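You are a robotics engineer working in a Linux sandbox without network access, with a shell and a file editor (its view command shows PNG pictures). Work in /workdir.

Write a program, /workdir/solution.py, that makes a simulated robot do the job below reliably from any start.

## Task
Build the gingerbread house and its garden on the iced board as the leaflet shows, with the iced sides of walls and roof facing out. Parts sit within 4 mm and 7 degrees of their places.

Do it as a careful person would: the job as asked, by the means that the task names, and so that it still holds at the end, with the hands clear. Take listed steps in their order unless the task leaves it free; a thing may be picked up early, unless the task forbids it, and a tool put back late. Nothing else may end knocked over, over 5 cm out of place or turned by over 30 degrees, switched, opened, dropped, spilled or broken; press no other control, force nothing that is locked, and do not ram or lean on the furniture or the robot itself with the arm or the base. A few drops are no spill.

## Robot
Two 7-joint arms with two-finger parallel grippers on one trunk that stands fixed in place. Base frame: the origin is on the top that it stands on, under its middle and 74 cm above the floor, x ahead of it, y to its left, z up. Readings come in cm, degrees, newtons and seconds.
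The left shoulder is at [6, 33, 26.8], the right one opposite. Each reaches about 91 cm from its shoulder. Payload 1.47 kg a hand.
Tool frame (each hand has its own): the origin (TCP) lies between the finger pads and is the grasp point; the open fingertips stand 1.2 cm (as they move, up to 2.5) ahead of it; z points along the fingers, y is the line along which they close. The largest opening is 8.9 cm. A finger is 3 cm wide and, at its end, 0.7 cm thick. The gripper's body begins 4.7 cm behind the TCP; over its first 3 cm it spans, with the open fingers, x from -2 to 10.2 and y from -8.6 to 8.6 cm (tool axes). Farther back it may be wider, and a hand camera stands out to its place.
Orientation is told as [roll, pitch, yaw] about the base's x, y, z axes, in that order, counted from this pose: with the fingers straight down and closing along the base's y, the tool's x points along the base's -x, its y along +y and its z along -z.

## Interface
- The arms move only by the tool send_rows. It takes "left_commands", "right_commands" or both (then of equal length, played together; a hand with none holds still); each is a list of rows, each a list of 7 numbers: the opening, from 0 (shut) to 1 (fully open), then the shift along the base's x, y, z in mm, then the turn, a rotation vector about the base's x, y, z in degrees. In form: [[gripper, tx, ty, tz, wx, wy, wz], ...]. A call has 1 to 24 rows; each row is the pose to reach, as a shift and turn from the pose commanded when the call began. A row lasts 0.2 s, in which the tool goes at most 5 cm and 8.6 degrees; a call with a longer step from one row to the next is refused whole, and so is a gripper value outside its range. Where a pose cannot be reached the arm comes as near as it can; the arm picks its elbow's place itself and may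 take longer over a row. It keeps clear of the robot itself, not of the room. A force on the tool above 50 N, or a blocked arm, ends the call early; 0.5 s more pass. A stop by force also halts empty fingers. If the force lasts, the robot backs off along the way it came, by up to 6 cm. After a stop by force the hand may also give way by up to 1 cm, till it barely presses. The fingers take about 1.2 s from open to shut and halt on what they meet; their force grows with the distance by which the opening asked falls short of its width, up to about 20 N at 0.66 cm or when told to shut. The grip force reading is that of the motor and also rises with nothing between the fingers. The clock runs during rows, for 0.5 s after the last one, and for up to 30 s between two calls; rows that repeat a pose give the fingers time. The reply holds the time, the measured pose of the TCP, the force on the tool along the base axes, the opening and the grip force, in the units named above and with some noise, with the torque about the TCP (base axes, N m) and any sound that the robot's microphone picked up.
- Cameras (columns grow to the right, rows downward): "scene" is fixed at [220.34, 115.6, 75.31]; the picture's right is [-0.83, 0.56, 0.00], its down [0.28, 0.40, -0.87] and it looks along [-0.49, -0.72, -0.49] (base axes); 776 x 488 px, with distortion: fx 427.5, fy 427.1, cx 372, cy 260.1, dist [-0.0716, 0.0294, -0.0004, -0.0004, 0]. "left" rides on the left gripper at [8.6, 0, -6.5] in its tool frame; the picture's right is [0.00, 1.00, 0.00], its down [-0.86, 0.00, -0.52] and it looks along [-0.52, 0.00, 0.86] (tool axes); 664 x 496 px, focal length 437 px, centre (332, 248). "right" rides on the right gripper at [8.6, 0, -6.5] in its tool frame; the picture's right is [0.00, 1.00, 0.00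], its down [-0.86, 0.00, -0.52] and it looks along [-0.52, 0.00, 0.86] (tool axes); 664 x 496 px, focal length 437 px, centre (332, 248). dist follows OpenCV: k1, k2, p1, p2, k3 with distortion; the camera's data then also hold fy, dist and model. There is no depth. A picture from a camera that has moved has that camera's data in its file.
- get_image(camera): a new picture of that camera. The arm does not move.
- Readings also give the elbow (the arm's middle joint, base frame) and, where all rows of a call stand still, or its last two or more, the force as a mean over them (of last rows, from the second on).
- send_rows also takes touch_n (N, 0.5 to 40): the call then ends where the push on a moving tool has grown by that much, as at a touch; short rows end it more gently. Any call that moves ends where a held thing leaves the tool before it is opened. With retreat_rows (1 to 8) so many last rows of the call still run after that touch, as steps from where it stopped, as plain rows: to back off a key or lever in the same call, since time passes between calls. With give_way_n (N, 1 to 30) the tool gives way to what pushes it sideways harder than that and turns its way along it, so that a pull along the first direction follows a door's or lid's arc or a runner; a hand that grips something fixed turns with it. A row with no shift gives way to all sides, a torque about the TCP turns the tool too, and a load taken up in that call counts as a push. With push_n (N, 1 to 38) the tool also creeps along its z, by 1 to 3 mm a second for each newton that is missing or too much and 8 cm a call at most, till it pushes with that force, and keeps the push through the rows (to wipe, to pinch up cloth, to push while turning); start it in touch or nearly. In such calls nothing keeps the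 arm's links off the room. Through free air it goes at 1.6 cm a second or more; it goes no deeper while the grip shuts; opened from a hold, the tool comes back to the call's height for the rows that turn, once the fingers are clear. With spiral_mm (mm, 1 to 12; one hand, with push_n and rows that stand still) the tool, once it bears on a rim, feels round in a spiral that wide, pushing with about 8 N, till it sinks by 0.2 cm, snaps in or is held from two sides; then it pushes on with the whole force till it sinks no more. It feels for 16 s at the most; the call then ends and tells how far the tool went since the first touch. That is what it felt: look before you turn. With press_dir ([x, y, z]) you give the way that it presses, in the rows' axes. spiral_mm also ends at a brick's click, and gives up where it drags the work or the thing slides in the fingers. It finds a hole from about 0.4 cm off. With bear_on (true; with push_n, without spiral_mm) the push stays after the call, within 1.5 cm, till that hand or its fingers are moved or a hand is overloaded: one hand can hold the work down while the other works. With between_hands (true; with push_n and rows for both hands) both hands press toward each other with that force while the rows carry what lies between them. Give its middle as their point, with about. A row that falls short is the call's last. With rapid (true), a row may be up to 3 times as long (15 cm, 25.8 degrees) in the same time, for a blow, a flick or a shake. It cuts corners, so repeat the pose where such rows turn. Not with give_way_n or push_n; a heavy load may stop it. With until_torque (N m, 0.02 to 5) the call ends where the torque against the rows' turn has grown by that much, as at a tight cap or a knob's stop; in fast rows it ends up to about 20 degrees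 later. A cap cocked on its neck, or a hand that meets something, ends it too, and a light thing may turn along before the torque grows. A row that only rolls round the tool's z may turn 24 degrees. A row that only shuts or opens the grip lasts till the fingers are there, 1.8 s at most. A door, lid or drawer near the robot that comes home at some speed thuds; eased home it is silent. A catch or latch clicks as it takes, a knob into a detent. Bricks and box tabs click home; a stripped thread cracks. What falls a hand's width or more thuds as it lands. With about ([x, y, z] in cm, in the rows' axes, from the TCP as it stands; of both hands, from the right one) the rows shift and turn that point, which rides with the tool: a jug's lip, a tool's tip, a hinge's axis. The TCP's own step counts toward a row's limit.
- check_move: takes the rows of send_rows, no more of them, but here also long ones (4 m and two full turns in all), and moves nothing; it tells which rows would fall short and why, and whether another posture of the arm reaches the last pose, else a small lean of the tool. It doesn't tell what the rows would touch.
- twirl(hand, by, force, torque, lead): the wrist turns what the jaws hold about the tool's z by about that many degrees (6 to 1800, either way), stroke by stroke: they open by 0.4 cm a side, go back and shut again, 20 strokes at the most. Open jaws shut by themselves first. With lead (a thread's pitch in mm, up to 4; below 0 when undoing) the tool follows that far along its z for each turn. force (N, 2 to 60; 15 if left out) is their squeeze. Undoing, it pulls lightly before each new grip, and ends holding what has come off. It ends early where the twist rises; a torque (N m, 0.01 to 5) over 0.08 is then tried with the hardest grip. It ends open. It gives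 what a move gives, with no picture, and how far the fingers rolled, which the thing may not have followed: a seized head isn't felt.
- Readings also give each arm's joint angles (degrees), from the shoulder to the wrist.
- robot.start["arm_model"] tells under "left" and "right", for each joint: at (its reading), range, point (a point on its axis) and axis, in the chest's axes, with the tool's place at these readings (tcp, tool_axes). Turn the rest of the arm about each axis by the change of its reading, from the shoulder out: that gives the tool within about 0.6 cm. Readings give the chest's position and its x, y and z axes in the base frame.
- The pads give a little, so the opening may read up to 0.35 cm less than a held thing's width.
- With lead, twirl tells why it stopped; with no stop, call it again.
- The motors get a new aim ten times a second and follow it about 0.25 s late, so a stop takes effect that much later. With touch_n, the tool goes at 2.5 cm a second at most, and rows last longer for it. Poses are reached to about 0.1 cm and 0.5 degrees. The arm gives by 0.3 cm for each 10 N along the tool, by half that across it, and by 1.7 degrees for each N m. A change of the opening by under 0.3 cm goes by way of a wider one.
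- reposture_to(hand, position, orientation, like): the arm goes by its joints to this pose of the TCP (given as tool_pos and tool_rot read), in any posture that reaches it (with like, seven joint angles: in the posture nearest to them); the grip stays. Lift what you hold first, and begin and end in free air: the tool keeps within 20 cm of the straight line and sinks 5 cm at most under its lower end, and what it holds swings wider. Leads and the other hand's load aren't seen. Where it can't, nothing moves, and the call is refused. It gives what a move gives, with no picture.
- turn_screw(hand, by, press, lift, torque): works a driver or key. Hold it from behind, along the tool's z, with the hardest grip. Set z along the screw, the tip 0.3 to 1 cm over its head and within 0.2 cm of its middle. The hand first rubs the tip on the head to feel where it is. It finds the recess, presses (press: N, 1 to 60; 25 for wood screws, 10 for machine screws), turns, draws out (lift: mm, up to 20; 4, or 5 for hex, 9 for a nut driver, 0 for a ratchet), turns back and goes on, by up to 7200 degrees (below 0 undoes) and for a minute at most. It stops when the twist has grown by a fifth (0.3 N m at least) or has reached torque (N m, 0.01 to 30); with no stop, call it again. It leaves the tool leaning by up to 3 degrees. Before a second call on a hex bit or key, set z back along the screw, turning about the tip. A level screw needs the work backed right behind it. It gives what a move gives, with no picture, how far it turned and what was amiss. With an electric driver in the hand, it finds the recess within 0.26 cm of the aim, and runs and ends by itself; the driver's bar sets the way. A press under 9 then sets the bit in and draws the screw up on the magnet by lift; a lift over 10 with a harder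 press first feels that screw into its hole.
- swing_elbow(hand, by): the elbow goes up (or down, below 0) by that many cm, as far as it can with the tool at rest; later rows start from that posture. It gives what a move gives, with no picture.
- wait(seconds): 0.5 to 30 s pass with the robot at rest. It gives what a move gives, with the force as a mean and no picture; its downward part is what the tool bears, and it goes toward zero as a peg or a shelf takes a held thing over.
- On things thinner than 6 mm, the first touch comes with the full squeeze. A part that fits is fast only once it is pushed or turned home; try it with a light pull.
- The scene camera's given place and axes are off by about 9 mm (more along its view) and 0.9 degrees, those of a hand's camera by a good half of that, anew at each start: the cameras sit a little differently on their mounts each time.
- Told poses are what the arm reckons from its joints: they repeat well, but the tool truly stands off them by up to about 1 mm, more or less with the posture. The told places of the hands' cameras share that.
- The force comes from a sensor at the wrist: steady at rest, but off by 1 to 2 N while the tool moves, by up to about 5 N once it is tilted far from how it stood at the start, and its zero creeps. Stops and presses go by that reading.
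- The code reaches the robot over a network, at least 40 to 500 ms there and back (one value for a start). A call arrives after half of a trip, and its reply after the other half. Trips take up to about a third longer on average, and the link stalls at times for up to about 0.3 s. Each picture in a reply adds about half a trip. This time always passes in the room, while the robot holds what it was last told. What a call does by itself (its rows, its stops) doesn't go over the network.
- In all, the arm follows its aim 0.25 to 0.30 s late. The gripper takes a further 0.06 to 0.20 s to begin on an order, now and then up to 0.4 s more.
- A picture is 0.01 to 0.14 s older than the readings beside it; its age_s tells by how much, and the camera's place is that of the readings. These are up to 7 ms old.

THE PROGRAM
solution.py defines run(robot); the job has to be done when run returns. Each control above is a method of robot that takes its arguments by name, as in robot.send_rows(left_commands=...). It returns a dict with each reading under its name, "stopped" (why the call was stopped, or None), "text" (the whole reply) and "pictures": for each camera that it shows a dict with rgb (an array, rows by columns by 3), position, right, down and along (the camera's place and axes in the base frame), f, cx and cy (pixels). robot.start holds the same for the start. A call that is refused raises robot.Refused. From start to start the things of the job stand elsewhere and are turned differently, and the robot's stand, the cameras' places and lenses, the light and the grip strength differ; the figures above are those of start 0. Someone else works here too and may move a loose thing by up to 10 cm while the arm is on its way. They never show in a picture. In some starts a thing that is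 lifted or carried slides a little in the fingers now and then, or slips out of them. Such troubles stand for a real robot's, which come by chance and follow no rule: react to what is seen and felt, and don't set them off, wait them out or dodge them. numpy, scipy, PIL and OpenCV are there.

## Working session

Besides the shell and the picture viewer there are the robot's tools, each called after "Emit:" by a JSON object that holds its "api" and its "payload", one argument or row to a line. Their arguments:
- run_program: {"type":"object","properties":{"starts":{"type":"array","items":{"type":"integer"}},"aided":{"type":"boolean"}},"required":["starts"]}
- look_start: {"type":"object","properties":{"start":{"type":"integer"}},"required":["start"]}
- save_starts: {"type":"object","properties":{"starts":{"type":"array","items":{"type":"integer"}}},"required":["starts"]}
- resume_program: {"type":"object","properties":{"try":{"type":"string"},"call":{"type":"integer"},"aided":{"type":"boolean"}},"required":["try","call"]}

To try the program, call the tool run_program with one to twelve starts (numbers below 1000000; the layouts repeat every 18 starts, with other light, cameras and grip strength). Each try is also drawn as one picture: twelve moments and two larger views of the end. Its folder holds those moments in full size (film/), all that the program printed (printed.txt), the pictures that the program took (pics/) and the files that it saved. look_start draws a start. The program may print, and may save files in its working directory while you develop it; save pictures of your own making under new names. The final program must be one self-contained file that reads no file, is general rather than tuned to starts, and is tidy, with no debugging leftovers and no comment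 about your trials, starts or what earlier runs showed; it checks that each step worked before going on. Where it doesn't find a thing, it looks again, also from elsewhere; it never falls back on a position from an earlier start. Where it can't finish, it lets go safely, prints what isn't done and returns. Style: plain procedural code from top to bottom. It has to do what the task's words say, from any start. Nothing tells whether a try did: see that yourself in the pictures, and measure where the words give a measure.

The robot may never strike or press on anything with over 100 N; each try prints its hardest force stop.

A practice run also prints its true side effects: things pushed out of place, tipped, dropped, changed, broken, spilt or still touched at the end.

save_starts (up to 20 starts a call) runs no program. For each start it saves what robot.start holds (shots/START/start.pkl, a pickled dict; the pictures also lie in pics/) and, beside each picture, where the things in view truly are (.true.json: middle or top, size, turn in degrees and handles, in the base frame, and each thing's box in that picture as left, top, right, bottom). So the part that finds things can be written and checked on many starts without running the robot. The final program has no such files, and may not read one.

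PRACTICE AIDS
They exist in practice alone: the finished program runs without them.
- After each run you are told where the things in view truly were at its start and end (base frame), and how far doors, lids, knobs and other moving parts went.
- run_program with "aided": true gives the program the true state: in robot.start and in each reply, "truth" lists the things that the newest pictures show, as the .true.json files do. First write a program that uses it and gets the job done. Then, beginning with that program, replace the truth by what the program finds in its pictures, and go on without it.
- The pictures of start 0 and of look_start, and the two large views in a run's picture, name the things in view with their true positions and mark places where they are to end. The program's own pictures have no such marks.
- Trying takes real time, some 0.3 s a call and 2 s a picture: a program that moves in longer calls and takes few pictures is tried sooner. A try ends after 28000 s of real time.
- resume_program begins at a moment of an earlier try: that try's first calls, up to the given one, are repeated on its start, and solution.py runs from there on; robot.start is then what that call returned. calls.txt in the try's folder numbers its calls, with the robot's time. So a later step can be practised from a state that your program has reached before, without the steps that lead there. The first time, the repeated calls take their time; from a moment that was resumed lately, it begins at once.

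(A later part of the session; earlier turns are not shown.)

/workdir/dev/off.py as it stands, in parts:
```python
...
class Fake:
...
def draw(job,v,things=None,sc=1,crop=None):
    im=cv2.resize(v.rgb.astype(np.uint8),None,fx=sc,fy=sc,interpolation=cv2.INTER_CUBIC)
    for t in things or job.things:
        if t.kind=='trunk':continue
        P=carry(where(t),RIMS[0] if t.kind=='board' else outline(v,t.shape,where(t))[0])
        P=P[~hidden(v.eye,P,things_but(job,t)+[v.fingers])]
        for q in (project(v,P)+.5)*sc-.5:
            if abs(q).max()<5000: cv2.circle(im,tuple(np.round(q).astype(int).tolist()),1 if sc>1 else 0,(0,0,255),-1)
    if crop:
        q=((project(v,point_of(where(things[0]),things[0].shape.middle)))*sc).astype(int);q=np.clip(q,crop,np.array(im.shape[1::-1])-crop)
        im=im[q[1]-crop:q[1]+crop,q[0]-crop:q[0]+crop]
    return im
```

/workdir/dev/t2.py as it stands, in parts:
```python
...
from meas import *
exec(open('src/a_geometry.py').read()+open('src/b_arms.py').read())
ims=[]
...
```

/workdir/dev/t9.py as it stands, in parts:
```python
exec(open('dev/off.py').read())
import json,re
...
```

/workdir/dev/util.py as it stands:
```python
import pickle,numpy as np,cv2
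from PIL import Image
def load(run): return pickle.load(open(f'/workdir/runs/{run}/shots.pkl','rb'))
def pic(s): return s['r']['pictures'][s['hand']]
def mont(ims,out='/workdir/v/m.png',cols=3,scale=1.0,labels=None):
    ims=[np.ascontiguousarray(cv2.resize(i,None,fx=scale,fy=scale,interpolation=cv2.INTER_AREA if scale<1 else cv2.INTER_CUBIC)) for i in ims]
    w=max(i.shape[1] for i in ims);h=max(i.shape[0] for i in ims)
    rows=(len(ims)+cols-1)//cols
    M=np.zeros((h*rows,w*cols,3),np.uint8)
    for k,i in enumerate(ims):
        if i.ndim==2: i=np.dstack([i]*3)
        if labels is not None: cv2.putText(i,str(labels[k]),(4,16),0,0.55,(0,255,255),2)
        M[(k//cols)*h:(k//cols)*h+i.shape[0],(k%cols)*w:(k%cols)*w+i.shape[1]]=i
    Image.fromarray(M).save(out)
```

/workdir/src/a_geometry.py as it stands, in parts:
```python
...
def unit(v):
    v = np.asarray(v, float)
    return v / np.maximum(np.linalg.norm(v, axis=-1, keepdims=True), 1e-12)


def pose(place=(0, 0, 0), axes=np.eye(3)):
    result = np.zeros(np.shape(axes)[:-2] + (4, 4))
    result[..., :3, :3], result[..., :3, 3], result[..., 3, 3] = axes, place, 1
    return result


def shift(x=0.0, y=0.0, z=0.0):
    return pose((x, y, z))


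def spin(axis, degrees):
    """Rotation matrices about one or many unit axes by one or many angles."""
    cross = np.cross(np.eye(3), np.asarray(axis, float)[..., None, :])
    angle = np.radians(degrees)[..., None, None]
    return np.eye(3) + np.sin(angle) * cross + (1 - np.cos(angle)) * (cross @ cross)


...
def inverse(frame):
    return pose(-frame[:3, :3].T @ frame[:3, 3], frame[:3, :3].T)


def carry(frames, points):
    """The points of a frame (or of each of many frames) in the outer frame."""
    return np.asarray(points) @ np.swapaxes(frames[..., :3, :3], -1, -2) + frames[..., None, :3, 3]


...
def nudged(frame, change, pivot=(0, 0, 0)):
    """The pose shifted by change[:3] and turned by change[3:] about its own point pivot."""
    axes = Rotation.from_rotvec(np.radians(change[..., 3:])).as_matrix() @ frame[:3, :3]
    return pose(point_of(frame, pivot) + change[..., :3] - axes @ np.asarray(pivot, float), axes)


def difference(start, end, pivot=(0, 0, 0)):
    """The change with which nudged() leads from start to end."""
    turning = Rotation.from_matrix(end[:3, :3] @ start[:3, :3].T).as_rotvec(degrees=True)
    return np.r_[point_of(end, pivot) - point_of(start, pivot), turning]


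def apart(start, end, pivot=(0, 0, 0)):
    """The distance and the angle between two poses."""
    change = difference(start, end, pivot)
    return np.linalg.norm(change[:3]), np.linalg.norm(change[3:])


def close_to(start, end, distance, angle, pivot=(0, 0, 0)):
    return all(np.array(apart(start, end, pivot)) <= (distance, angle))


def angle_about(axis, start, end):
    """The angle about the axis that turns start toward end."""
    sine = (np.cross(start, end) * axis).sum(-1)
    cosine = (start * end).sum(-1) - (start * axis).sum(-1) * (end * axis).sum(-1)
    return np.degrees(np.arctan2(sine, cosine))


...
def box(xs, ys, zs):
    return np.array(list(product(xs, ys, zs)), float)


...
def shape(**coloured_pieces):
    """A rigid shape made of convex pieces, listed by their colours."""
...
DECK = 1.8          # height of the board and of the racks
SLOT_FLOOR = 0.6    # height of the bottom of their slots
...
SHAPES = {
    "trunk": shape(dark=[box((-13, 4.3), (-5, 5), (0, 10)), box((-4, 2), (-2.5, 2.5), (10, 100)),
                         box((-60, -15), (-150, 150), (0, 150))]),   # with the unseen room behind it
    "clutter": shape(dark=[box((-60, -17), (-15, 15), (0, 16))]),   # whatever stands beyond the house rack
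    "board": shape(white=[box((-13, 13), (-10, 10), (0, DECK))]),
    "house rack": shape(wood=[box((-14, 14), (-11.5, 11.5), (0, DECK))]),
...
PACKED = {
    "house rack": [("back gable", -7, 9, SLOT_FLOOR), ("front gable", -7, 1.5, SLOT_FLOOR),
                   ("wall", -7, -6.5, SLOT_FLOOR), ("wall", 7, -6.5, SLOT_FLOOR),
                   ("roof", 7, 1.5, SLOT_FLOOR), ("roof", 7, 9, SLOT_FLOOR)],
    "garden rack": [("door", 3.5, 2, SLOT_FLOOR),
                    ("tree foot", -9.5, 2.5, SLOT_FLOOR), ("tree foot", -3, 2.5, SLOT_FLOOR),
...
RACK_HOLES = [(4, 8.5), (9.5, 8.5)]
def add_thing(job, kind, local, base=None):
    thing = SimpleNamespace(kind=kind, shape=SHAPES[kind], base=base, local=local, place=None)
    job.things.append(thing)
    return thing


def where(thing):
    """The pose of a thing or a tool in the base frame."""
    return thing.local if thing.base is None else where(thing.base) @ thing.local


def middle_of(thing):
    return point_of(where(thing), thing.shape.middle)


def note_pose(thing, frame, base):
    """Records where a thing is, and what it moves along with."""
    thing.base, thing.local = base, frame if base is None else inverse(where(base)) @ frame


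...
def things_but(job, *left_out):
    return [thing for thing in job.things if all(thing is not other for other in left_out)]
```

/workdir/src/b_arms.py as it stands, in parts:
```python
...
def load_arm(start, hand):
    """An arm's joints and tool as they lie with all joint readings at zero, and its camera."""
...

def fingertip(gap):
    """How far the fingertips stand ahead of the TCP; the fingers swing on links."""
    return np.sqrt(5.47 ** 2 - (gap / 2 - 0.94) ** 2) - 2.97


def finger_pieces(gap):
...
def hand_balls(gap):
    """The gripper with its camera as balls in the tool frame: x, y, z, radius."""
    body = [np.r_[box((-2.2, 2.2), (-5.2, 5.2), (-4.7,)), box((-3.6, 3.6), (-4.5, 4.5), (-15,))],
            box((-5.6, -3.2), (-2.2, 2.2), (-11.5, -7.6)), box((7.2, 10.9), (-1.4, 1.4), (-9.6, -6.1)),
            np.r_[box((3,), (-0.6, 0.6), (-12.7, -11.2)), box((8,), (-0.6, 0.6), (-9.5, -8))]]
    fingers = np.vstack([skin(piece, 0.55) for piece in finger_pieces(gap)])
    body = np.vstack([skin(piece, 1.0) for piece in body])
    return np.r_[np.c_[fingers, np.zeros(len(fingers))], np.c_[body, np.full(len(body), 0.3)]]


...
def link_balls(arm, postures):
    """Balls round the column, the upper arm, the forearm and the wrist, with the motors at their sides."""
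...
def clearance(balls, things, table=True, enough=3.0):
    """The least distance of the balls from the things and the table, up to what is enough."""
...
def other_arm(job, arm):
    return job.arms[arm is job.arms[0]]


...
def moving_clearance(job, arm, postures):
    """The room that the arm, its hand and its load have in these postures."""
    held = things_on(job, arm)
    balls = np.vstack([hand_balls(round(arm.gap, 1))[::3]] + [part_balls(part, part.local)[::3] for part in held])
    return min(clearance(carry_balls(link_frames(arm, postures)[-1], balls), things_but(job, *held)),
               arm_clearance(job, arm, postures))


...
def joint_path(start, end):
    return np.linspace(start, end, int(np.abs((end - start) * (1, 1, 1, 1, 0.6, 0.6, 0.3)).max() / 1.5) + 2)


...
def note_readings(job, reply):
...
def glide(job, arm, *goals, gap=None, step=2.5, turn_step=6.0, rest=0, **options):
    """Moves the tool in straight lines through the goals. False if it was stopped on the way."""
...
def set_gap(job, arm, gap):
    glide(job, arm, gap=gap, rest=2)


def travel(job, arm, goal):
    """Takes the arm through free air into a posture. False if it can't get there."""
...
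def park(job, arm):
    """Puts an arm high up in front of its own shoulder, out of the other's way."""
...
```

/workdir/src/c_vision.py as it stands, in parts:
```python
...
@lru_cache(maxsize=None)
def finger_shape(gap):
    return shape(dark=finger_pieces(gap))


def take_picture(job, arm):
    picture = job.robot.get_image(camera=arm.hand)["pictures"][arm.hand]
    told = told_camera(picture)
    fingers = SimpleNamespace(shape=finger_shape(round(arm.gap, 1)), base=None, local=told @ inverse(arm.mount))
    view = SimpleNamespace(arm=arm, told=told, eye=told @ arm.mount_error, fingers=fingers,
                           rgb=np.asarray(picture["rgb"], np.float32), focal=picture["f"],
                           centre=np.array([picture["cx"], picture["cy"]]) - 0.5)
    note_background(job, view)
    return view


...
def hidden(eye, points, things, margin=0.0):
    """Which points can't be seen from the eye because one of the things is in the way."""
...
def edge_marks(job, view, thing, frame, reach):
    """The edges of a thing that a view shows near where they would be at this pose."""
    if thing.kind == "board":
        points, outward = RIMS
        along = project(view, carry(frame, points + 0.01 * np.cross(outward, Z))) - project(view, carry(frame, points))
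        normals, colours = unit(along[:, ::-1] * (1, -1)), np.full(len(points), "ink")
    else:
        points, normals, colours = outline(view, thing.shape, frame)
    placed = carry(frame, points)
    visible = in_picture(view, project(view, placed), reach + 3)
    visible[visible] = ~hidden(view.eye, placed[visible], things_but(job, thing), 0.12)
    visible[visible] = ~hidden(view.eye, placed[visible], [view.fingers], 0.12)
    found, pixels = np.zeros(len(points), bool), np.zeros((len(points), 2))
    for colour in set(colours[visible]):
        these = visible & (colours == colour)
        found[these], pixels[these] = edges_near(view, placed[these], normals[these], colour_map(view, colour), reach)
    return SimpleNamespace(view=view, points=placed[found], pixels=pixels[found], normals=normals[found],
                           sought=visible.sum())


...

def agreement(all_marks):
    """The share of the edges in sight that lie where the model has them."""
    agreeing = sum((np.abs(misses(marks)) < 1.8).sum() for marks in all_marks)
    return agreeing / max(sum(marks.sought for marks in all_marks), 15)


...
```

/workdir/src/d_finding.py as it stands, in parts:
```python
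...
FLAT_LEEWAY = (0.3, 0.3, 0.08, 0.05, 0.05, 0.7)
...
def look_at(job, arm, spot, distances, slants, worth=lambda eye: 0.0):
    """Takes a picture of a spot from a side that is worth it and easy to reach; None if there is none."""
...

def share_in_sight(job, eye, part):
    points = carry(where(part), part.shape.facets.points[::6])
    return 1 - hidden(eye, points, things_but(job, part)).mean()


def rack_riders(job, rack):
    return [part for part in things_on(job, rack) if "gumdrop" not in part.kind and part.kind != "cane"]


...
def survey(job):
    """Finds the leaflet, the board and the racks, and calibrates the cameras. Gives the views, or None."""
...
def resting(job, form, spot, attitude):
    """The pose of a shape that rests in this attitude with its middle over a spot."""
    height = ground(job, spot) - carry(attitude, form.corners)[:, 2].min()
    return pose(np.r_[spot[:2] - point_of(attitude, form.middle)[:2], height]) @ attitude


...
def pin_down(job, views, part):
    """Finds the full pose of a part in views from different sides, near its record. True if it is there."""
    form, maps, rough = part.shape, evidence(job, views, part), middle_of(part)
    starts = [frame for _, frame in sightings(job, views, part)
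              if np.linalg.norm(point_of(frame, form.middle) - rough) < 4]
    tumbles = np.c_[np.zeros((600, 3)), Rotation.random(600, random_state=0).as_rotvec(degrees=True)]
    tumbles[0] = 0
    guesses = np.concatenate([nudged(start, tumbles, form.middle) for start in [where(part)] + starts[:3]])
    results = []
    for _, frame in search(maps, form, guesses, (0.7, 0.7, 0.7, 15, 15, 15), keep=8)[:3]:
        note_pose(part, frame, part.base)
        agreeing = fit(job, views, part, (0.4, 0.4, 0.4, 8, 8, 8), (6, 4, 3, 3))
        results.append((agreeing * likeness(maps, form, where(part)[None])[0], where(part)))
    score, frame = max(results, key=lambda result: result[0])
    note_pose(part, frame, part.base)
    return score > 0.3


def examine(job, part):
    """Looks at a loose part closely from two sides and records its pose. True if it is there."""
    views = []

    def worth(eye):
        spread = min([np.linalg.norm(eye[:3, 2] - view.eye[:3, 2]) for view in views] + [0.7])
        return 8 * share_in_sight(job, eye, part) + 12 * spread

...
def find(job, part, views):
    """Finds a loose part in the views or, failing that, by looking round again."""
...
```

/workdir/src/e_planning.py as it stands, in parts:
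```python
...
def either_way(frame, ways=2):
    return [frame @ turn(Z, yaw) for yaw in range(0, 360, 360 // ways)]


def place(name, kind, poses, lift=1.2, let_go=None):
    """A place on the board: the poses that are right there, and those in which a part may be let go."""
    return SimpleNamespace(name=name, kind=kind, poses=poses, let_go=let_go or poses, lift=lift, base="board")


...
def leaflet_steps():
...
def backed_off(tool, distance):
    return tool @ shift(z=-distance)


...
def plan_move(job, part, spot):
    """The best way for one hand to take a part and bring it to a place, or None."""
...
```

```bash
cd /workdir && python3 - <<'E'
s=open('src/c_vision.py').read()
s=s.replace('''def finger_shape(gap):
    return shape(dark=finger_pieces(gap))''','''def hand_shape(gap):
    return shape(dark=finger_pieces(gap) + HAND_BODY)''')
s=s.replace('''    fingers = SimpleNamespace(shape=finger_shape(round(arm.gap, 1)), base=None, local=told @ inverse(arm.mount))
''','''    hands = [SimpleNamespace(shape=hand_shape(round(one.gap, 1)), base=None, local=where(one)) for one in job.arms]
''').replace("fingers=fingers,","hands=hands,").replace("[view.fingers]","view.hands")
open('src/c_vision.py','w').write(s)
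s=open('src/b_arms.py').read()
s=s.replace('''    body = [np.r_[box((-2.2, 2.2), (-5.2, 5.2), (-4.7,)), box((-3.6, 3.6), (-4.5, 4.5), (-15,))],
            box((-5.6, -3.2), (-2.2, 2.2), (-11.5, -7.6)), box((7.2, 10.9), (-1.4, 1.4), (-9.6, -6.1)),
            np.r_[box((3,), (-0.6, 0.6), (-12.7, -11.2)), box((8,), (-0.6, 0.6), (-9.5, -8))]]
''','').replace("for piece in body])","for piece in HAND_BODY])")
s=s.replace('''def fingertip(gap):''','''HAND_BODY = [np.r_[box((-2.2, 2.2), (-5.2, 5.2), (-4.7,)), box((-3.6, 3.6), (-4.5, 4.5), (-15,))],
             box((-5.6, -3.2), (-2.2, 2.2), (-11.5, -7.6)), box((7.2, 10.9), (-1.4, 1.4), (-9.6, -6.1)),
             np.r_[box((3,), (-0.6, 0.6), (-12.7, -11.2)), box((8,), (-0.6, 0.6), (-9.5, -8))]]


def fingertip(gap):''')
open('src/b_arms.py','w').write(s)
s=open('dev/off.py').read().replace("[v.fingers]","v.hands").replace("if t.kind=='trunk'","if t.kind in('trunk','clutter')");open('dev/off.py','w').write(s)
s=open('src/d_finding.py').read()
s=s.replace('''    note_pose(part, frame, part.base)
    return score > 0.3
''','''    note_pose(part, frame, part.base)
    settle(job, views, part)
    return score > 0.3


def settle(job, views, part):
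    """Makes the record of a part exactly level if it lies nearly so."""
    frame, form = where(part), part.shape
    up = frame[:3, :3] @ np.round(frame[2, :3] * 0.6)
    tilt = np.cross(up, Z)
    level = resting(job, form, middle_of(part), pose(axes=Rotation.from_rotvec(tilt).as_matrix() @ frame[:3, :3]))
    if up[2] > 0.993 and close_to(frame, level, 0.4, 8, form.middle):
        note_pose(part, level, part.base)
        fit(job, views, part, (0.3, 0.3, 0.01, 0.05, 0.05, 5), (4, 3))
''')
open('src/d_finding.py','w').write(s)
E
cat > src/f_handling.py <<'E'
# ---------------------------------------------------------------- taking and placing

def holding(job, move):
    return move.arm.gap > move.hold.width - 0.42 and move.arm.gap > move.arm.asked_gap + 0.03


def still_there(job, view, part):
    """Refines the record of a part from a view just above it. False if it is no longer there."""
    if part.base is not None and part.base.kind in PACKED:
        fit(job, [view], part.base, FLAT_LEEWAY, riders=rack_riders(job, part.base))
        if any(part is rider for rider in rack_riders(job, part.base)):
            return agreement([edge_marks(job, view, part, where(part), 5)], 3.5) > 0.5
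    return fit(job, [view], part, (0.3, 0.3, 0.02, 0.3, 0.3, 5), (12, 8, 5, 3)) > 0.5


def take(job, move):
    """Picks up a part and lifts it clear. True if the hand then holds it."""
    arm, part, hold = move.arm, move.part, move.hold
    park(job, other_arm(job, arm))
    if not travel(job, arm, move.first[0]):
        return False
    glide(job, arm, backed_off(where(part) @ hold.tool, 6), gap=move.gap + 2, rest=1)
    if not still_there(job, take_picture(job, arm), part):
        part.lost = True
        return False
    tool = where(part) @ hold.tool
    glide(job, arm, backed_off(tool, 3.8), gap=move.gap, rest=1)
    if glide(job, arm, backed_off(tool, 0.6), step=0.35, touch_n=4):
        glide(job, arm, tool, step=0.12, touch_n=3)
    if close_to(where(arm), tool, 0.25, 3):
        set_gap(job, arm, hold.width - 0.22 if "gumdrop" in part.kind else 0)
        if holding(job, move):
            planned = inverse(hold.tool)
            offset = difference(planned, inverse(where(arm)) @ where(part), hold.tool[:3, 3])
            part.base, part.local, part.place = arm, nudged(planned, offset * (1, 0, 1, 0, 1, 0), hold.tool[:3, 3]), None
            glide(job, arm, shift(z=0.7) @ where(arm), shift(z=1.5) @ where(arm), shift(z=6) @ where(arm), step=1.2)
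            return True
    set_gap(job, arm, move.gap)
    glide(job, arm, backed_off(where(arm), 6))
    part.lost = True
    return False


def watch(job, move):
    """Brings the other hand's camera to where it sees the held part from its flat side."""
    arm, part = move.arm, move.part
    hand = SimpleNamespace(shape=hand_shape(round(arm.gap, 1)), base=arm, local=np.eye(4))

    def worth(eye):
        return 8 * share_in_sight(job, eye, part, [hand]) + 8 * min(abs(eye[:3, 2] @ where(arm)[:3, 1]), 0.6)

    arm.bound_for = move.last
    view = look_at(job, other_arm(job, arm), middle_of(part) - 3 * Z, (30, 38, 48), (55, 45, 65), worth)
    arm.bound_for = []
    return view


def aim(job, move, side_view):
    """Measures the board and how the part sits in the fingers. Gives the tool's pose at the place."""
    arm, part, base = move.arm, move.part, job.large[move.spot.base]
    views = [take_picture(job, arm)]
    riders = rack_riders(job, base) if base.kind in PACKED else []
    fit(job, views, base, FLAT_LEEWAY, riders=riders)
    if side_view is not None:
        measured = base.local
        fit(job, [side_view], base, FLAT_LEEWAY, riders=riders)
        side_view.eye, base.local = measured @ inverse(base.local) @ side_view.eye, measured
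        views.append(side_view)
    before, agreeing = part.local, agreement([edge_marks(job, view, part, where(part), 3) for view in views])
    if fit(job, views, part, (0.4, 0.03, 0.4, 0.3, 6, 0.3), (14, 8, 5, 3), axes=where(arm)[:3, :3]) < agreeing + 0.08:
        part.local = before
    return where(base) @ move.target @ inverse(part.local)


def push_home(job, move, tool):
    """Lowers the part into its place, feeling round for the opening if it meets the rim. True if it is home."""
    arm, lift = move.arm, move.spot.lift
    across = unit(where(arm)[:3, 1] * (1, 1, 0))
    ways = [spin(Z, yaw) @ across for yaw in (0, 180, 90, 270, 45, 225, 135, 315)]
    for offset in [0 * Z] + [0.07 * way for way in ways] + [0.14 * way for way in ways[:2]]:
        aimed = pose(offset) @ tool
        glide(job, arm, shift(z=lift + 0.3) @ aimed, step=0.3, touch_n=4)
        glide(job, arm, shift(z=-0.3) @ aimed, step=0.1, touch_n=2.5)
        if not holding(job, move):
            return False
        if where(arm)[2, 3] - tool[2, 3] < 0.25:
            return True
        glide(job, arm, shift(z=tool[2, 3] + lift + 0.3 - where(arm)[2, 3]) @ where(arm))
    return False


def put(job, move):
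    """Carries the held part to its place, fits it and lets go. True if it went home."""
    arm, part, base = move.arm, move.part, job.large[move.spot.base]
    if not (holding(job, move) and travel(job, arm, move.last[0]) and holding(job, move)):
        return False
    side_view = watch(job, move)
    tool = aim(job, move, side_view)
    glide(job, arm, shift(z=move.hover) @ tool)
    for _ in range(3):
        glide(job, arm, shift(z=move.spot.lift + 1) @ tool, step=0.5, touch_n=4)
        side_view = side_view and take_picture(job, side_view.arm)
        tool = aim(job, move, side_view)
        if holding(job, move) and push_home(job, move, tool):
            set_gap(job, arm, move.release)
            part.base, part.local = base, min(move.spot.poses, key=lambda frame: apart(frame, move.target)[1])
            glide(job, arm, backed_off(where(arm), 2), step=0.3)
            glide(job, arm, backed_off(where(arm), 5))
            move.views = [take_picture(job, one) for one in job.arms if one is arm or side_view]
            return True
    return False


def bring(job, part, spot):
    move = plan_move(job, part, spot)
    if move is None or not take(job, move):
        return False
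    if not put(job, move):
        raise RuntimeError("put failed")
    fit(job, move.views, part, (0.3, 0.3, 0.3, 4, 4, 4))
    return True


def stopovers(job, part):
    """Places where a part can stand upright for a new grip, nearest first."""
    if part.kind == "cane":
        poses = [frame for x, y in RACK_HOLES for frame in either_way(shift(x, y, SLOT_FLOOR), 8)]
        return [place("a hole in the rack", part.kind, poses, base="garden rack")]
    return [place("the rack", part.kind, either_way(shift(10, 1, DECK), 8), 0.0, base="garden rack")]


def run(robot):
    job = SimpleNamespace(robot=robot, arms=[load_arm(robot.start, hand) for hand in ("left", "right")],
                          things=[], large={})
    note_readings(job, robot.start)
    add_thing(job, "trunk", np.eye(4))
    views = survey(job)
    for kind in ("chimney", "cane", "cane"):
        find(job, add_thing(job, kind, shift(z=-50)), views)
    for spot in leaflet_steps():
        part = [one for one in job.things if one.kind == spot.kind and one.place is None][0]
        if plan_move(job, part, spot) is None:
            any(bring(job, part, stopover) for stopover in stopovers(job, part))
        if bring(job, part, spot):
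            part.place = spot
    for arm in job.arms:
        park(job, arm)
E
python3 - <<'E'
s=open('src/e_planning.py').read()
s=s.replace("lift=1.2, let_go=None):","lift=1.2, let_go=None, base=\"board\"):").replace('lift=lift, base="board")','lift=lift, base=base)')
open('src/e_planning.py','w').write(s)
s=open('src/c_vision.py').read()
s=s.replace("def agreement(all_marks):","def agreement(all_marks, within=1.8):").replace("< 1.8).sum()","< within).sum()")
open('src/c_vision.py','w').write(s)
s=open('src/d_finding.py').read()
s=s.replace("def share_in_sight(job, eye, part):","def share_in_sight(job, eye, part, hands=()):").replace("hidden(eye, points, things_but(job, part))","hidden(eye, points, [*things_but(job, part), *hands])")
open('src/d_finding.py','w').write(s)
s=open('src/a_geometry.py').read()
s=s.replace("local=local, place=None)","local=local, place=None, lost=False)")
open('src/a_geometry.py','w').write(s)
E
cat > dev/debug.py <<'E'


# ======== debug add-on
import pickle, time, traceback, sys
np.set_printoptions(precision=2, suppress=True, linewidth=200)
DBG = SimpleNamespace(job=None, t=0, truth=None, log=[], out=[], t0=time.time(), n=0)
NAMES = {'back gable':'gable with window','front gable':'gable with doorway','wall':'side wall cookie','roof':'roof cookie','door':'red door cookie','chimney':'chimney cookie','tree foot':'tree cookie with a foot','tree tip':'tree cookie with a tip','cane':'candy cane','board':'iced board','purple gumdrop':'gumdrop','orange gumdrop':'gumdrop'}
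def say(*a):
    DBG.out.append(f"[{DBG.n} {DBG.t:.0f}s/{time.time()-DBG.t0:.0f} p{len(DBG.log)-1}] " + ' '.join(f'{x:.2f}' if isinstance(x, (float, np.floating)) else str(x) for x in a))
def off(thing):
    T = [t for t in DBG.truth or [] if t['name'] == NAMES.get(thing.kind)]
    if not T: return ''
    t = min(T, key=lambda t: np.linalg.norm(t['centre'] - middle_of(thing)))
    return f"true-est {np.array(t['centre']) - middle_of(thing)} " + str({k: v for k, v in t.items() if 'tilt' in k or 'turn' in k or 'yaw' in k})
def state(job):
    idx = lambda b: None if b is None else b.hand if hasattr(b, 'hand') else [k for k, t in enumerate(job.things) if t is b][0]
    return dict(things=[(t.kind, t.local.copy(), idx(t.base), t.place and t.place.name, t.lost) for t in job.things], arms=[dict(vars(a)) for a in job.arms])
def wrap(name, show):
    f = globals()[name]
    def g(*a, **k):
        t = time.process_time(); r = f(*a, **k); t = time.process_time() - t
        m = show(r, *a, **k)
        if m is not None: say(name, *m, *([f'cpu {t:.1f}'] if t > 1 else []))
        return r
    globals()[name] = g
_fit = fit
def fit(job, views, thing, *a, **k):
    s = where(thing); r = _fit(job, views, thing, *a, **k); who = sys._getframe(1).f_code.co_name
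    if who not in ('calibrate', 'pin_down'): say('  fit', who, thing.kind, [v.k for v in views], r, difference(s, where(thing), thing.shape.middle), off(thing))
    return r
_tp = take_picture
def take_picture(job, arm):
    v = _tp(job, arm); v.k = len(DBG.log); DBG.job = job
    p = dict(DBG.pic); p['rgb'] = cv2.imencode('.jpg', p['rgb'][..., ::-1], [cv2.IMWRITE_JPEG_QUALITY, 97, cv2.IMWRITE_JPEG_SAMPLING_FACTOR, cv2.IMWRITE_JPEG_SAMPLING_FACTOR_444])[1]
    DBG.log.append(dict(name=sys._getframe(1).f_code.co_name, hand=arm.hand, pic=p, truth=DBG.truth, state=state(job), n=DBG.n))
    return v
wrap('locate', lambda r, views, p, near=None: None if near is not None else (r[0], r[1][:2, 3], angle_about(Z, X, r[1][:3, 0])))
wrap('calibrate', lambda r, job, arm, v: (arm.hand, r, difference(np.eye(4), arm.mount_error), off(job.board)))
wrap('travel', lambda r, job, arm, q: None if r else ('FAILED', arm.hand, arm.posture, q))
wrap('look_at', lambda r, job, arm, spot, *a: None if r else ('NO VIEW', arm.hand, spot))
wrap('pin_down', lambda r, job, v, p: (p.kind, r, middle_of(p), where(p)[2, :3], off(p)))
wrap('plan_move', lambda m, job, p, s, *a: ('=====', s.name, *((m.arm.hand, m.hold.cost, m.cost, m.total, 'gap', m.gap, m.release, 'hover', m.hover) if m else ['NONE'])))
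wrap('take', lambda r, job, m: (r, 'gap', m.arm.gap, off(m.part)))
wrap('push_home', lambda r, job, m, tool: (r, difference(tool, where(m.arm)), m.arm.force, off(m.part)))
wrap('put', lambda r, job, m: (r, off(m.part)))
_run = run
def run(robot):
    def spy(name):
        f = getattr(robot, name)
        def g(**k):
            DBG.n += 1
            try: r = f(**k)
            except robot.Refused as e: say('REFUSED', name, str(e)[:150]); raise
            DBG.t = r.get('time_s', DBG.t); T = r.get('truth')
            if T: DBG.truth = T['things'] if isinstance(T, dict) else T
            if name == 'get_image': DBG.pic = r['pictures'][k['camera']]
            h = k.get('hand') or ('left' if 'left_commands' in k else 'right')
            extra = [l for l in r['text'].split('\n') if 'sound' in l.lower() or 'heard' in l.lower()]
            if r.get('stopped') or extra: say('    stop', name, h, r.get(h + '_tool_pos'), r.get(h + '_wrist_force'), r.get(h + '_finger_gap'), str(r.get('stopped'))[:140], extra or '')
            if name == 'reposture_to':
                dq = np.abs(np.array(r[h + '_joint angles']) - k['like']).max()
                if dq > 15: say('    posture off', h, dq)
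            return r
        setattr(robot, name, g)
    for n in ('send_rows', 'reposture_to', 'get_image', 'wait'): spy(n)
    try: _run(robot)
    except Exception: say(traceback.format_exc()); print(traceback.format_exc()[-600:])
    say('END'); print(DBG.out[-1])
    open('log.txt', 'w').write('\n'.join(DBG.out) + '\n')
    pickle.dump(dict(log=DBG.log, end=DBG.job and state(DBG.job)), open('log.pkl', 'wb'))
E
cat > mk.sh <<'E'
#!/bin/bash
# mk.sh [final|extra.py]
cd /workdir; python3 - "$@" <<'P'
import glob,sys
s='\n\n'.join(open(f).read() for f in sorted(glob.glob('src/*.py')))
if sys.argv[1:]!=['final']: s+=''.join(open(f).read() for f in sys.argv[1:])+open('dev/debug.py').read()
open('solution.py','w').write(s);compile(s,'solution.py','exec');print(len(s.split('\n')),'lines')
P
E
chmod +x mk.sh; ./mk.sh; python3 -c "import solution"; df -h /workdir | tail -1; du -sh runs/*; python3 -c "
import pickle;D=pickle.load(open('runs/005_start0/log.pkl','rb'));print(D['log'][0]['truth'][:2] if isinstance(D['log'][0]['truth'],list) else D['log'][0]['truth'].keys())"
```

```text
1541 lines
/dev/vda        252G  1.8G   80G   3% /
19M	runs/002_start1
6.0M	runs/003_start1
73M	runs/004_start1
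26M	runs/005_start0
29M	runs/005_start8
[{'name': 'iced board', 'centre': [44.2, 5.7, 0.9], 'size': [26.0, 20.0, 1.8], 'yaw': 102.0, 'tilt': 0, 'foot_top_z': [0.0, 1.8]}, {'name': 'gable with doorway', 'centre': [42.6, -33.4, 6.2], 'size': [14.2, 0.7, 11.2], 'yaw': 86.0, 'tilt': 0, 'foot_top_z': [0.6, 11.8]}]
```

Emit:
{"api": "run_program", "payload": {
  "starts": [1],
  "aided": true
}}

```text
start 1: the program ran to its end; ended at 60 s after 25 calls; force stops 0; side effects: none; picture: runs/006_start1/film.png
truly, at the start (base frame, cm): iced board middle [43.0, 2.0, 0.9], turned 90.0 degrees; gable with doorway middle [42.0, -34.9, 6.2], turned 85.0 degrees; gable with window middle [34.5, -34.2, 6.2], turned 85.0 degrees; red door cookie middle [45.0, 34.5, 3.2], turned 90.0 degrees; chimney cookie middle [44.9, 47.7, 2.1], turned 137.0 degrees; side wall cookie middle [49.9, -35.6, 3.8], turned 85.0 degrees; roof cookie middle [43.3, -20.9, 4.4], turned 85.0 degrees; tree cookie with a foot middle [44.5, 21.5, 3.6], turned 90.0 degrees; tree cookie with a tip middle [38.5, 21.5, 3.8], turned 90.0 degrees; candy cane middle [30.1, 43.3, 0.5], turned -156.0 degrees; side wall cookie middle [51.3, -21.7, 3.8], turned 85.0 degrees; roof cookie middle [35.8, -20.2, 4.4], turned 85.0 degrees; tree cookie with a foot middle [44.5, 28.0, 3.6], turned 90.0 degrees; tree cookie with a tip middle [38.5, 28.0, 3.8], turned 90.0 degrees; candy cane middle [48.8, 54.8, 0.5], turned -89.0 degrees; gumdrop middle [53.5, 28.0, 3.3], turned 90.0 degrees
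truly, at the end (base frame, cm): iced board middle [43.0, 2.0, 0.9], turned 90.0 degrees; gable with doorway middle [42.0, -34.9, 6.2], turned 85.0 degrees; gable with window middle [34.5, -34.2, 6.2], turned 85.0 degrees; red door cookie middle [45.0, 34.5, 3.2], turned 90.0 degrees; chimney cookie middle [44.9, 47.7, 2.1], turned 137.0 degrees; side wall cookie middle [49.9, -35.6, 3.8], turned 85.0 degrees; roof cookie middle [43.3, -20.9, 4.4], turned 85.0 degrees; tree cookie with a foot middle [44.5, 21.5, 3.6], turned 90.0 degrees; tree cookie with a tip middle [38.5, 21.5, 3.8], turned 90.0 degrees; candy cane middle [30.1, 43.3, 0.5], turned -156.0 degrees; side wall cookie middle [51.3, -21.7, 3.8], turned 85.0 degrees; roof cookie middle [35.8, -20.2, 4.4], turned 85.0 degrees; tree cookie with a foot middle [44.5, 28.0, 3.6], turned 90.0 degrees; tree cookie with a tip middle [38.5, 28.0, 3.8], turned 90.0 degrees; candy cane middle [48.8, 54.8, 0.5], turned -89.0 degrees; gumdrop middle [53.5, 28.0, 3.3], turned 90.0 degrees
Traceback (most recent call last):
  File "solution.py", line 1536, in run
    try: _run(robot)
         ~~~~^^^^^^^
  File "solution.py", line 1462, in run
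    find(job, add_thing(job, kind, shift(z=-50)), views)
    ~~~~^^^^^^^^^^^^^^^^^^^^^^^^^^^^^^^^^^^^^^^^^^^^^^^^
  File "solution.py", line 1174, in find
    for _, frame in sightings(job, views, part):
                    ~~~~~~~~~^^^^^^^^^^^^^^^^^^
  File "solution.py", line 1110, in sightings
    for view in views:
                ^^^^^
TypeError: 'NoneType' object is not iterable

[25 60s/72 p8] END
```

```bash
cd /workdir && cat runs/006_start1/log.txt; wc -l src/*; cat >> dev/off.py <<'E'
def loadrun(r):
    return pickle.load(open(glob.glob(f'runs/{r}*/log.pkl')[0] if not glob.glob(f'runs/{r}/log.pkl') else f'runs/{r}/log.pkl','rb'))
def job_of(st):
    job=SimpleNamespace(robot=Fake(),arms=[SimpleNamespace(**a) for a in st['arms']],things=[],large={})
    for k,l,b,p,lost in st['things']:
        t=add_thing(job,k,l.copy());t.lost=lost
        if p: t.place=[s for s in leaflet_steps() if s.name==p][0]
        if k in PATTERNS: job.large[k]=t
    for t,(k,l,b,p,lost) in zip(job.things,st['things']): t.base=None if b is None else job.arms[b=='right'] if isinstance(b,str) else job.things[b]
    job.board=job.large.get('board');return job
def at(D,k):
    l=D['log'][k];job=job_of(l['state']);p=dict(l['pic']);p['rgb']=cv2.imdecode(p['rgb'],1)[...,::-1].copy();job.robot.p=p
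    v=take_picture(job,job.arms[l['hand']=='right']);v.truth=l['truth'];v.name=l['name'];return job,v
E
cat > dev/show.py <<'E'
# show.py run scale cols k1 k2 ...   (overlay uses the state at the next picture with +k)
exec(open('dev/off.py').read())
D=loadrun(sys.argv[1]);ims=[];ks=[]
for a in sys.argv[4:]: ks+=[str(i) for i in range(*map(int,a.split(':')))] if ':' in a else [a]
for a in ks:
    job,v=at(D,abs(int(a)))
    ims.append(v.rgb.astype(np.uint8) if a[0]=='-' else draw(job,v))
mont(ims,cols=int(sys.argv[3]),scale=float(sys.argv[2]),labels=ks)
E
python3 dev/show.py 006 .5 5 0:9
```

```text
[6 12s/15 p1] locate 0.38 [28.4 -2.4] 84.00 cpu 1.9
[14 28s/33 p4] travel FAILED left [-64.2 -33.9  17.  119.5   9.5  93.1  40.4] [  8.52 -34.49   8.21 127.8   13.82  56.63 -18.  ]
[14 28s/33 p4] travel FAILED left [-64.2 -33.9  17.  119.5   9.5  93.1  40.4] [ 10.34 -32.82  16.32 125.26  -5.24  58.48  28.  ]
[14 28s/33 p4] travel FAILED left [-64.2 -33.9  17.  119.5   9.5  93.1  40.4] [ 15.44 -19.93  21.4  111.77 -21.84  74.86  70.  ]
[14 28s/33 p4] travel FAILED left [-64.2 -33.9  17.  119.5   9.5  93.1  40.4] [  7.46 -25.72   0.38 119.23  26.11  68.44 -58.  ]
[14 28s/33 p4] travel FAILED left [-64.2 -33.9  17.  119.5   9.5  93.1  40.4] [ -1.56  -1.01  45.57  90.56 -29.53  97.29 102.  ]
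[14 28s/33 p4] travel FAILED left [-64.2 -33.9  17.  119.5   9.5  93.1  40.4] [ -4.11 -10.18   5.35 102.    31.96  87.82 -90.  ]
[14 28s/33 p4] travel FAILED left [-64.2 -33.9  17.  119.5   9.5  93.1  40.4] [   1.46    8.19    1.62   78.69   28.34  106.24 -112.  ]
[14 28s/34 p4] travel FAILED left [-64.2 -33.9  17.  119.5   9.5  93.1  40.4] [   0.93   30.48   13.65   45.4    17.7   126.44 -128.  ]
[14 28s/34 p4] look_at NO VIEW left [48 15  0]
[17 33s/40 p5] travel FAILED left [-64.2 -33.8  17.  119.5   9.5  93.1  40.4] [-15.66 -27.32  11.86 119.62 -21.11  70.16  60.  ]
[17 33s/40 p5] travel FAILED left [-64.2 -33.8  17.  119.5   9.5  93.1  40.4] [ -4.16 -10.2    8.14 101.51 -29.49  90.75  94.  ]
[17 33s/40 p5] travel FAILED left [-64.2 -33.8  17.  119.5   9.5  93.1  40.4] [ -2.86   8.1    6.69  78.24 -28.05 109.92 118.  ]
[17 33s/40 p5] travel FAILED left [-64.2 -33.8  17.  119.5   9.5  93.1  40.4] [ 20.29 -35.15 -39.41 118.08   1.07  68.57 -48.  ]
[17 33s/40 p5] travel FAILED left [-64.2 -33.8  17.  119.5   9.5  93.1  40.4] [ 15.51 -11.65 -48.04  98.76  22.35  90.15 -92.  ]
[17 33s/40 p5] travel FAILED left [-64.2 -33.8  17.  119.5   9.5  93.1  40.4] [  0.11  28.11  -5.54  47.93 -18.95 128.44 136.  ]
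[21 41s/49 p7] travel FAILED left [ -75.9  -36.8   -5.2  121.6   26.8  104.6 -105.1] [  20.84  -35.81    2.27  119.39   28.    113.88 -120.  ]
[21 41s/49 p7] travel FAILED left [ -75.9  -36.8   -5.2  121.6   26.8  104.6 -105.1] [  23.38  -23.12    9.29  108.17   22.2   120.26 -142.  ]
[21 41s/49 p7] travel FAILED left [ -75.9  -36.8   -5.2  121.6   26.8  104.6 -105.1] [ 57.07 -72.99  -9.18 140.95   9.55  86.76 -36.  ]
[21 41s/49 p7] travel FAILED left [ -75.9  -36.8   -5.2  121.6   26.8  104.6 -105.1] [ 70.47 -53.12  18.94 129.66 -15.81  97.42  80.  ]
[21 41s/50 p7] travel FAILED left [ -75.9  -36.8   -5.2  121.6   26.8  104.6 -105.1] [ 63.5  -71.38  14.28 139.33  -6.27  87.46  40.  ]
[21 41s/50 p7] travel FAILED left [ -75.9  -36.8   -5.2  121.6   26.8  104.6 -105.1] [ 65.45 -78.47   1.72 143.45  -1.55  84.19   6.  ]
[21 41s/50 p7] travel FAILED left [ -75.9  -36.8   -5.2  121.6   26.8  104.6 -105.1] [ 50.69 -13.53  21.25  98.12  -6.28 123.71 158.  ]
[21 41s/50 p7] travel FAILED left [ -75.9  -36.8   -5.2  121.6   26.8  104.6 -105.1] [ 113.57  -14.97  -42.22   95.62   -2.85  125.78 -166.  ]
[21 41s/50 p7] look_at NO VIEW left [16 12  0] cpu 1.5
[24 50s/60 p8] locate 0.48 [28.4 -2. ] 88.00 cpu 2.2
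[24 50s/61 p8] locate 0.37 [43.6  2.4] 88.00
[24 50s/62 p8] locate 0.61 [ 44.4 -27.6] 84.00 cpu 1.6
[24 50s/64 p8] locate 0.72 [47.2 31.2] 92.00 cpu 2.3
[25 60s/70 p8] travel FAILED left [-97.5 -44.   34.9 118.1  23.8  99.5  23.4] [  28.43    5.13   10.98  117.41   -1.16   57.56 -140.  ]
[25 60s/70 p8] travel FAILED left [-97.5 -44.   34.9 118.1  23.8  99.5  23.4] [  16.5     2.63   23.05  112.09   -1.13   65.49 -140.  ]
[25 60s/70 p8] travel FAILED left [-97.5 -44.   34.9 118.1  23.8  99.5  23.4] [  10.63   -2.58   28.2   126.04    1.46   56.25 -142.  ]
[25 60s/71 p8] travel FAILED left [-97.5 -44.   34.9 118.1  23.8  99.5  23.4] [  24.59   -5.28   14.07  120.63    1.42   64.5  -142.  ]
[25 60s/71 p8] travel FAILED left [-97.5 -44.   34.9 118.1  23.8  99.5  23.4] [  32.03   -9.86    6.87  134.04    1.42   55.75 -142.  ]
[25 60s/71 p8] travel FAILED left [-97.5 -44.   34.9 118.1  23.8  99.5  23.4] [  33.21  -12.85    5.51  128.44    1.35   64.36 -142.  ]
[25 60s/71 p8] travel FAILED left [-97.5 -44.   34.9 118.1  23.8  99.5  23.4] [  35.18  -17.74    3.77  141.5     1.38   56.2  -142.  ]
[25 60s/72 p8] travel FAILED left [-97.5 -44.   34.9 118.1  23.8  99.5  23.4] [  35.43  -20.78    3.32  135.6     1.3    65.15 -142.  ]
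[25 60s/72 p8] Traceback (most recent call last):
  File "solution.py", line 1536, in run
    try: _run(robot)
         ~~~~^^^^^^^
  File "solution.py", line 1462, in run
    find(job, add_thing(job, kind, shift(z=-50)), views)
    ~~~~^^^^^^^^^^^^^^^^^^^^^^^^^^^^^^^^^^^^^^^^^^^^^^^^
  File "solution.py", line 1174, in find
    for _, frame in sightings(job, views, part):
                    ~~~~~~~~~^^^^^^^^^^^^^^^^^^
  File "solution.py", line 1110, in sightings
    for view in views:
                ^^^^^
TypeError: 'NoneType' object is not iterable

[25 60s/72 p8] END
  262 src/a_geometry.py
  305 src/b_arms.py
  397 src/c_vision.py
  211 src/d_finding.py
  138 src/e_planning.py
  147 src/f_handling.py
 1460 total
```

```bash
cd /workdir && cat > dev/t10.py <<'E'
exec(open('dev/off.py').read())
D=loadrun('006');job,v=at(D,5);arm=job.arms[0]
a=np.array([-64.2,-33.9,17,119.5,9.5,93.1,40.4]);b=np.array([8.52,-34.49,8.21,127.8,13.82,56.63,-18])
for q in joint_path(a,b)[::5]:
    L=link_balls(arm,[q]);print(q[0].round(),[round(clearance(x,[job.large['leaflet']],enough=9),1) for x in L[1:]],round(moving_clearance(job,arm,[q]),1),L[1][0])
print(carry(job.large['leaflet'].local,SHAPES['leaflet'].corners)[:8])
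E
python3 dev/t10.py; ls runs/006_start1/film; python3 - <<'E'
import sys;sys.path.insert(0,'dev')
from util import *
import glob
f=sorted(glob.glob('runs/005_start0/film/*'));print(f)
E
```

```text
-64.0 [np.float64(1.1), 9, 9] 1.1 [13.66 29.29 26.79  5.  ]
-57.0 [np.float64(0.5), 9, 9] 0.5 [13.12 28.33 26.79  5.  ]
-49.0 [np.float64(0.3), 9, 9] 0.3 [12.46 27.45 26.79  5.  ]
-42.0 [np.float64(-0.2), 9, 9] -0.2 [11.69 26.67 26.79  5.  ]
-35.0 [np.float64(-0.1), 9, 9] -0.1 [10.82 25.99 26.79  5.  ]
-27.0 [np.float64(0.2), 9, 9] 0.2 [ 9.88 25.42 26.79  5.  ]
-20.0 [np.float64(1.2), 9, 9] 1.2 [ 8.87 24.99 26.79  5.  ]
-12.0 [np.float64(2.2), 9, 9] 1.4 [ 7.81 24.68 26.79  5.  ]
-5.0 [np.float64(3.3), 9, 9] -2.6 [ 6.72 24.52 26.79  5.  ]
3.0 [np.float64(4.3), 9, 9] -3.4 [ 5.62 24.5  26.79  5.  ]
[[ 26.83 -23.85   0.32]
 [ 11.42 -22.23  27.16]
 [ 25.54 -23.72  -0.43]
 [ 10.12 -22.1   26.41]
 [ 31.33  18.91   0.32]
 [ 15.91  20.53  27.16]
 [ 30.03  19.05  -0.43]
 [ 14.62  20.67  26.41]]
00_0s.png
01_7s.png
02_13s.png
03_13s.png
04_18s.png
05_26s.png
06_31s.png
07_38s.png
08_47s.png
09_47s.png
10_60s.png
11_60s.png
['runs/005_start0/film/00_0s.png', 'runs/005_start0/film/01_7s.png', 'runs/005_start0/film/02_19s.png', 'runs/005_start0/film/03_26s.png', 'runs/005_start0/film/04_33s.png', 'runs/005_start0/film/05_38s.png', 'runs/005_start0/film/06_49s.png', 'runs/005_start0/film/07_54s.png', 'runs/005_start0/film/08_60s.png', 'runs/005_start0/film/09_67s.png', 'runs/005_start0/film/10_82s.png', 'runs/005_start0/film/11_83s.png']
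```

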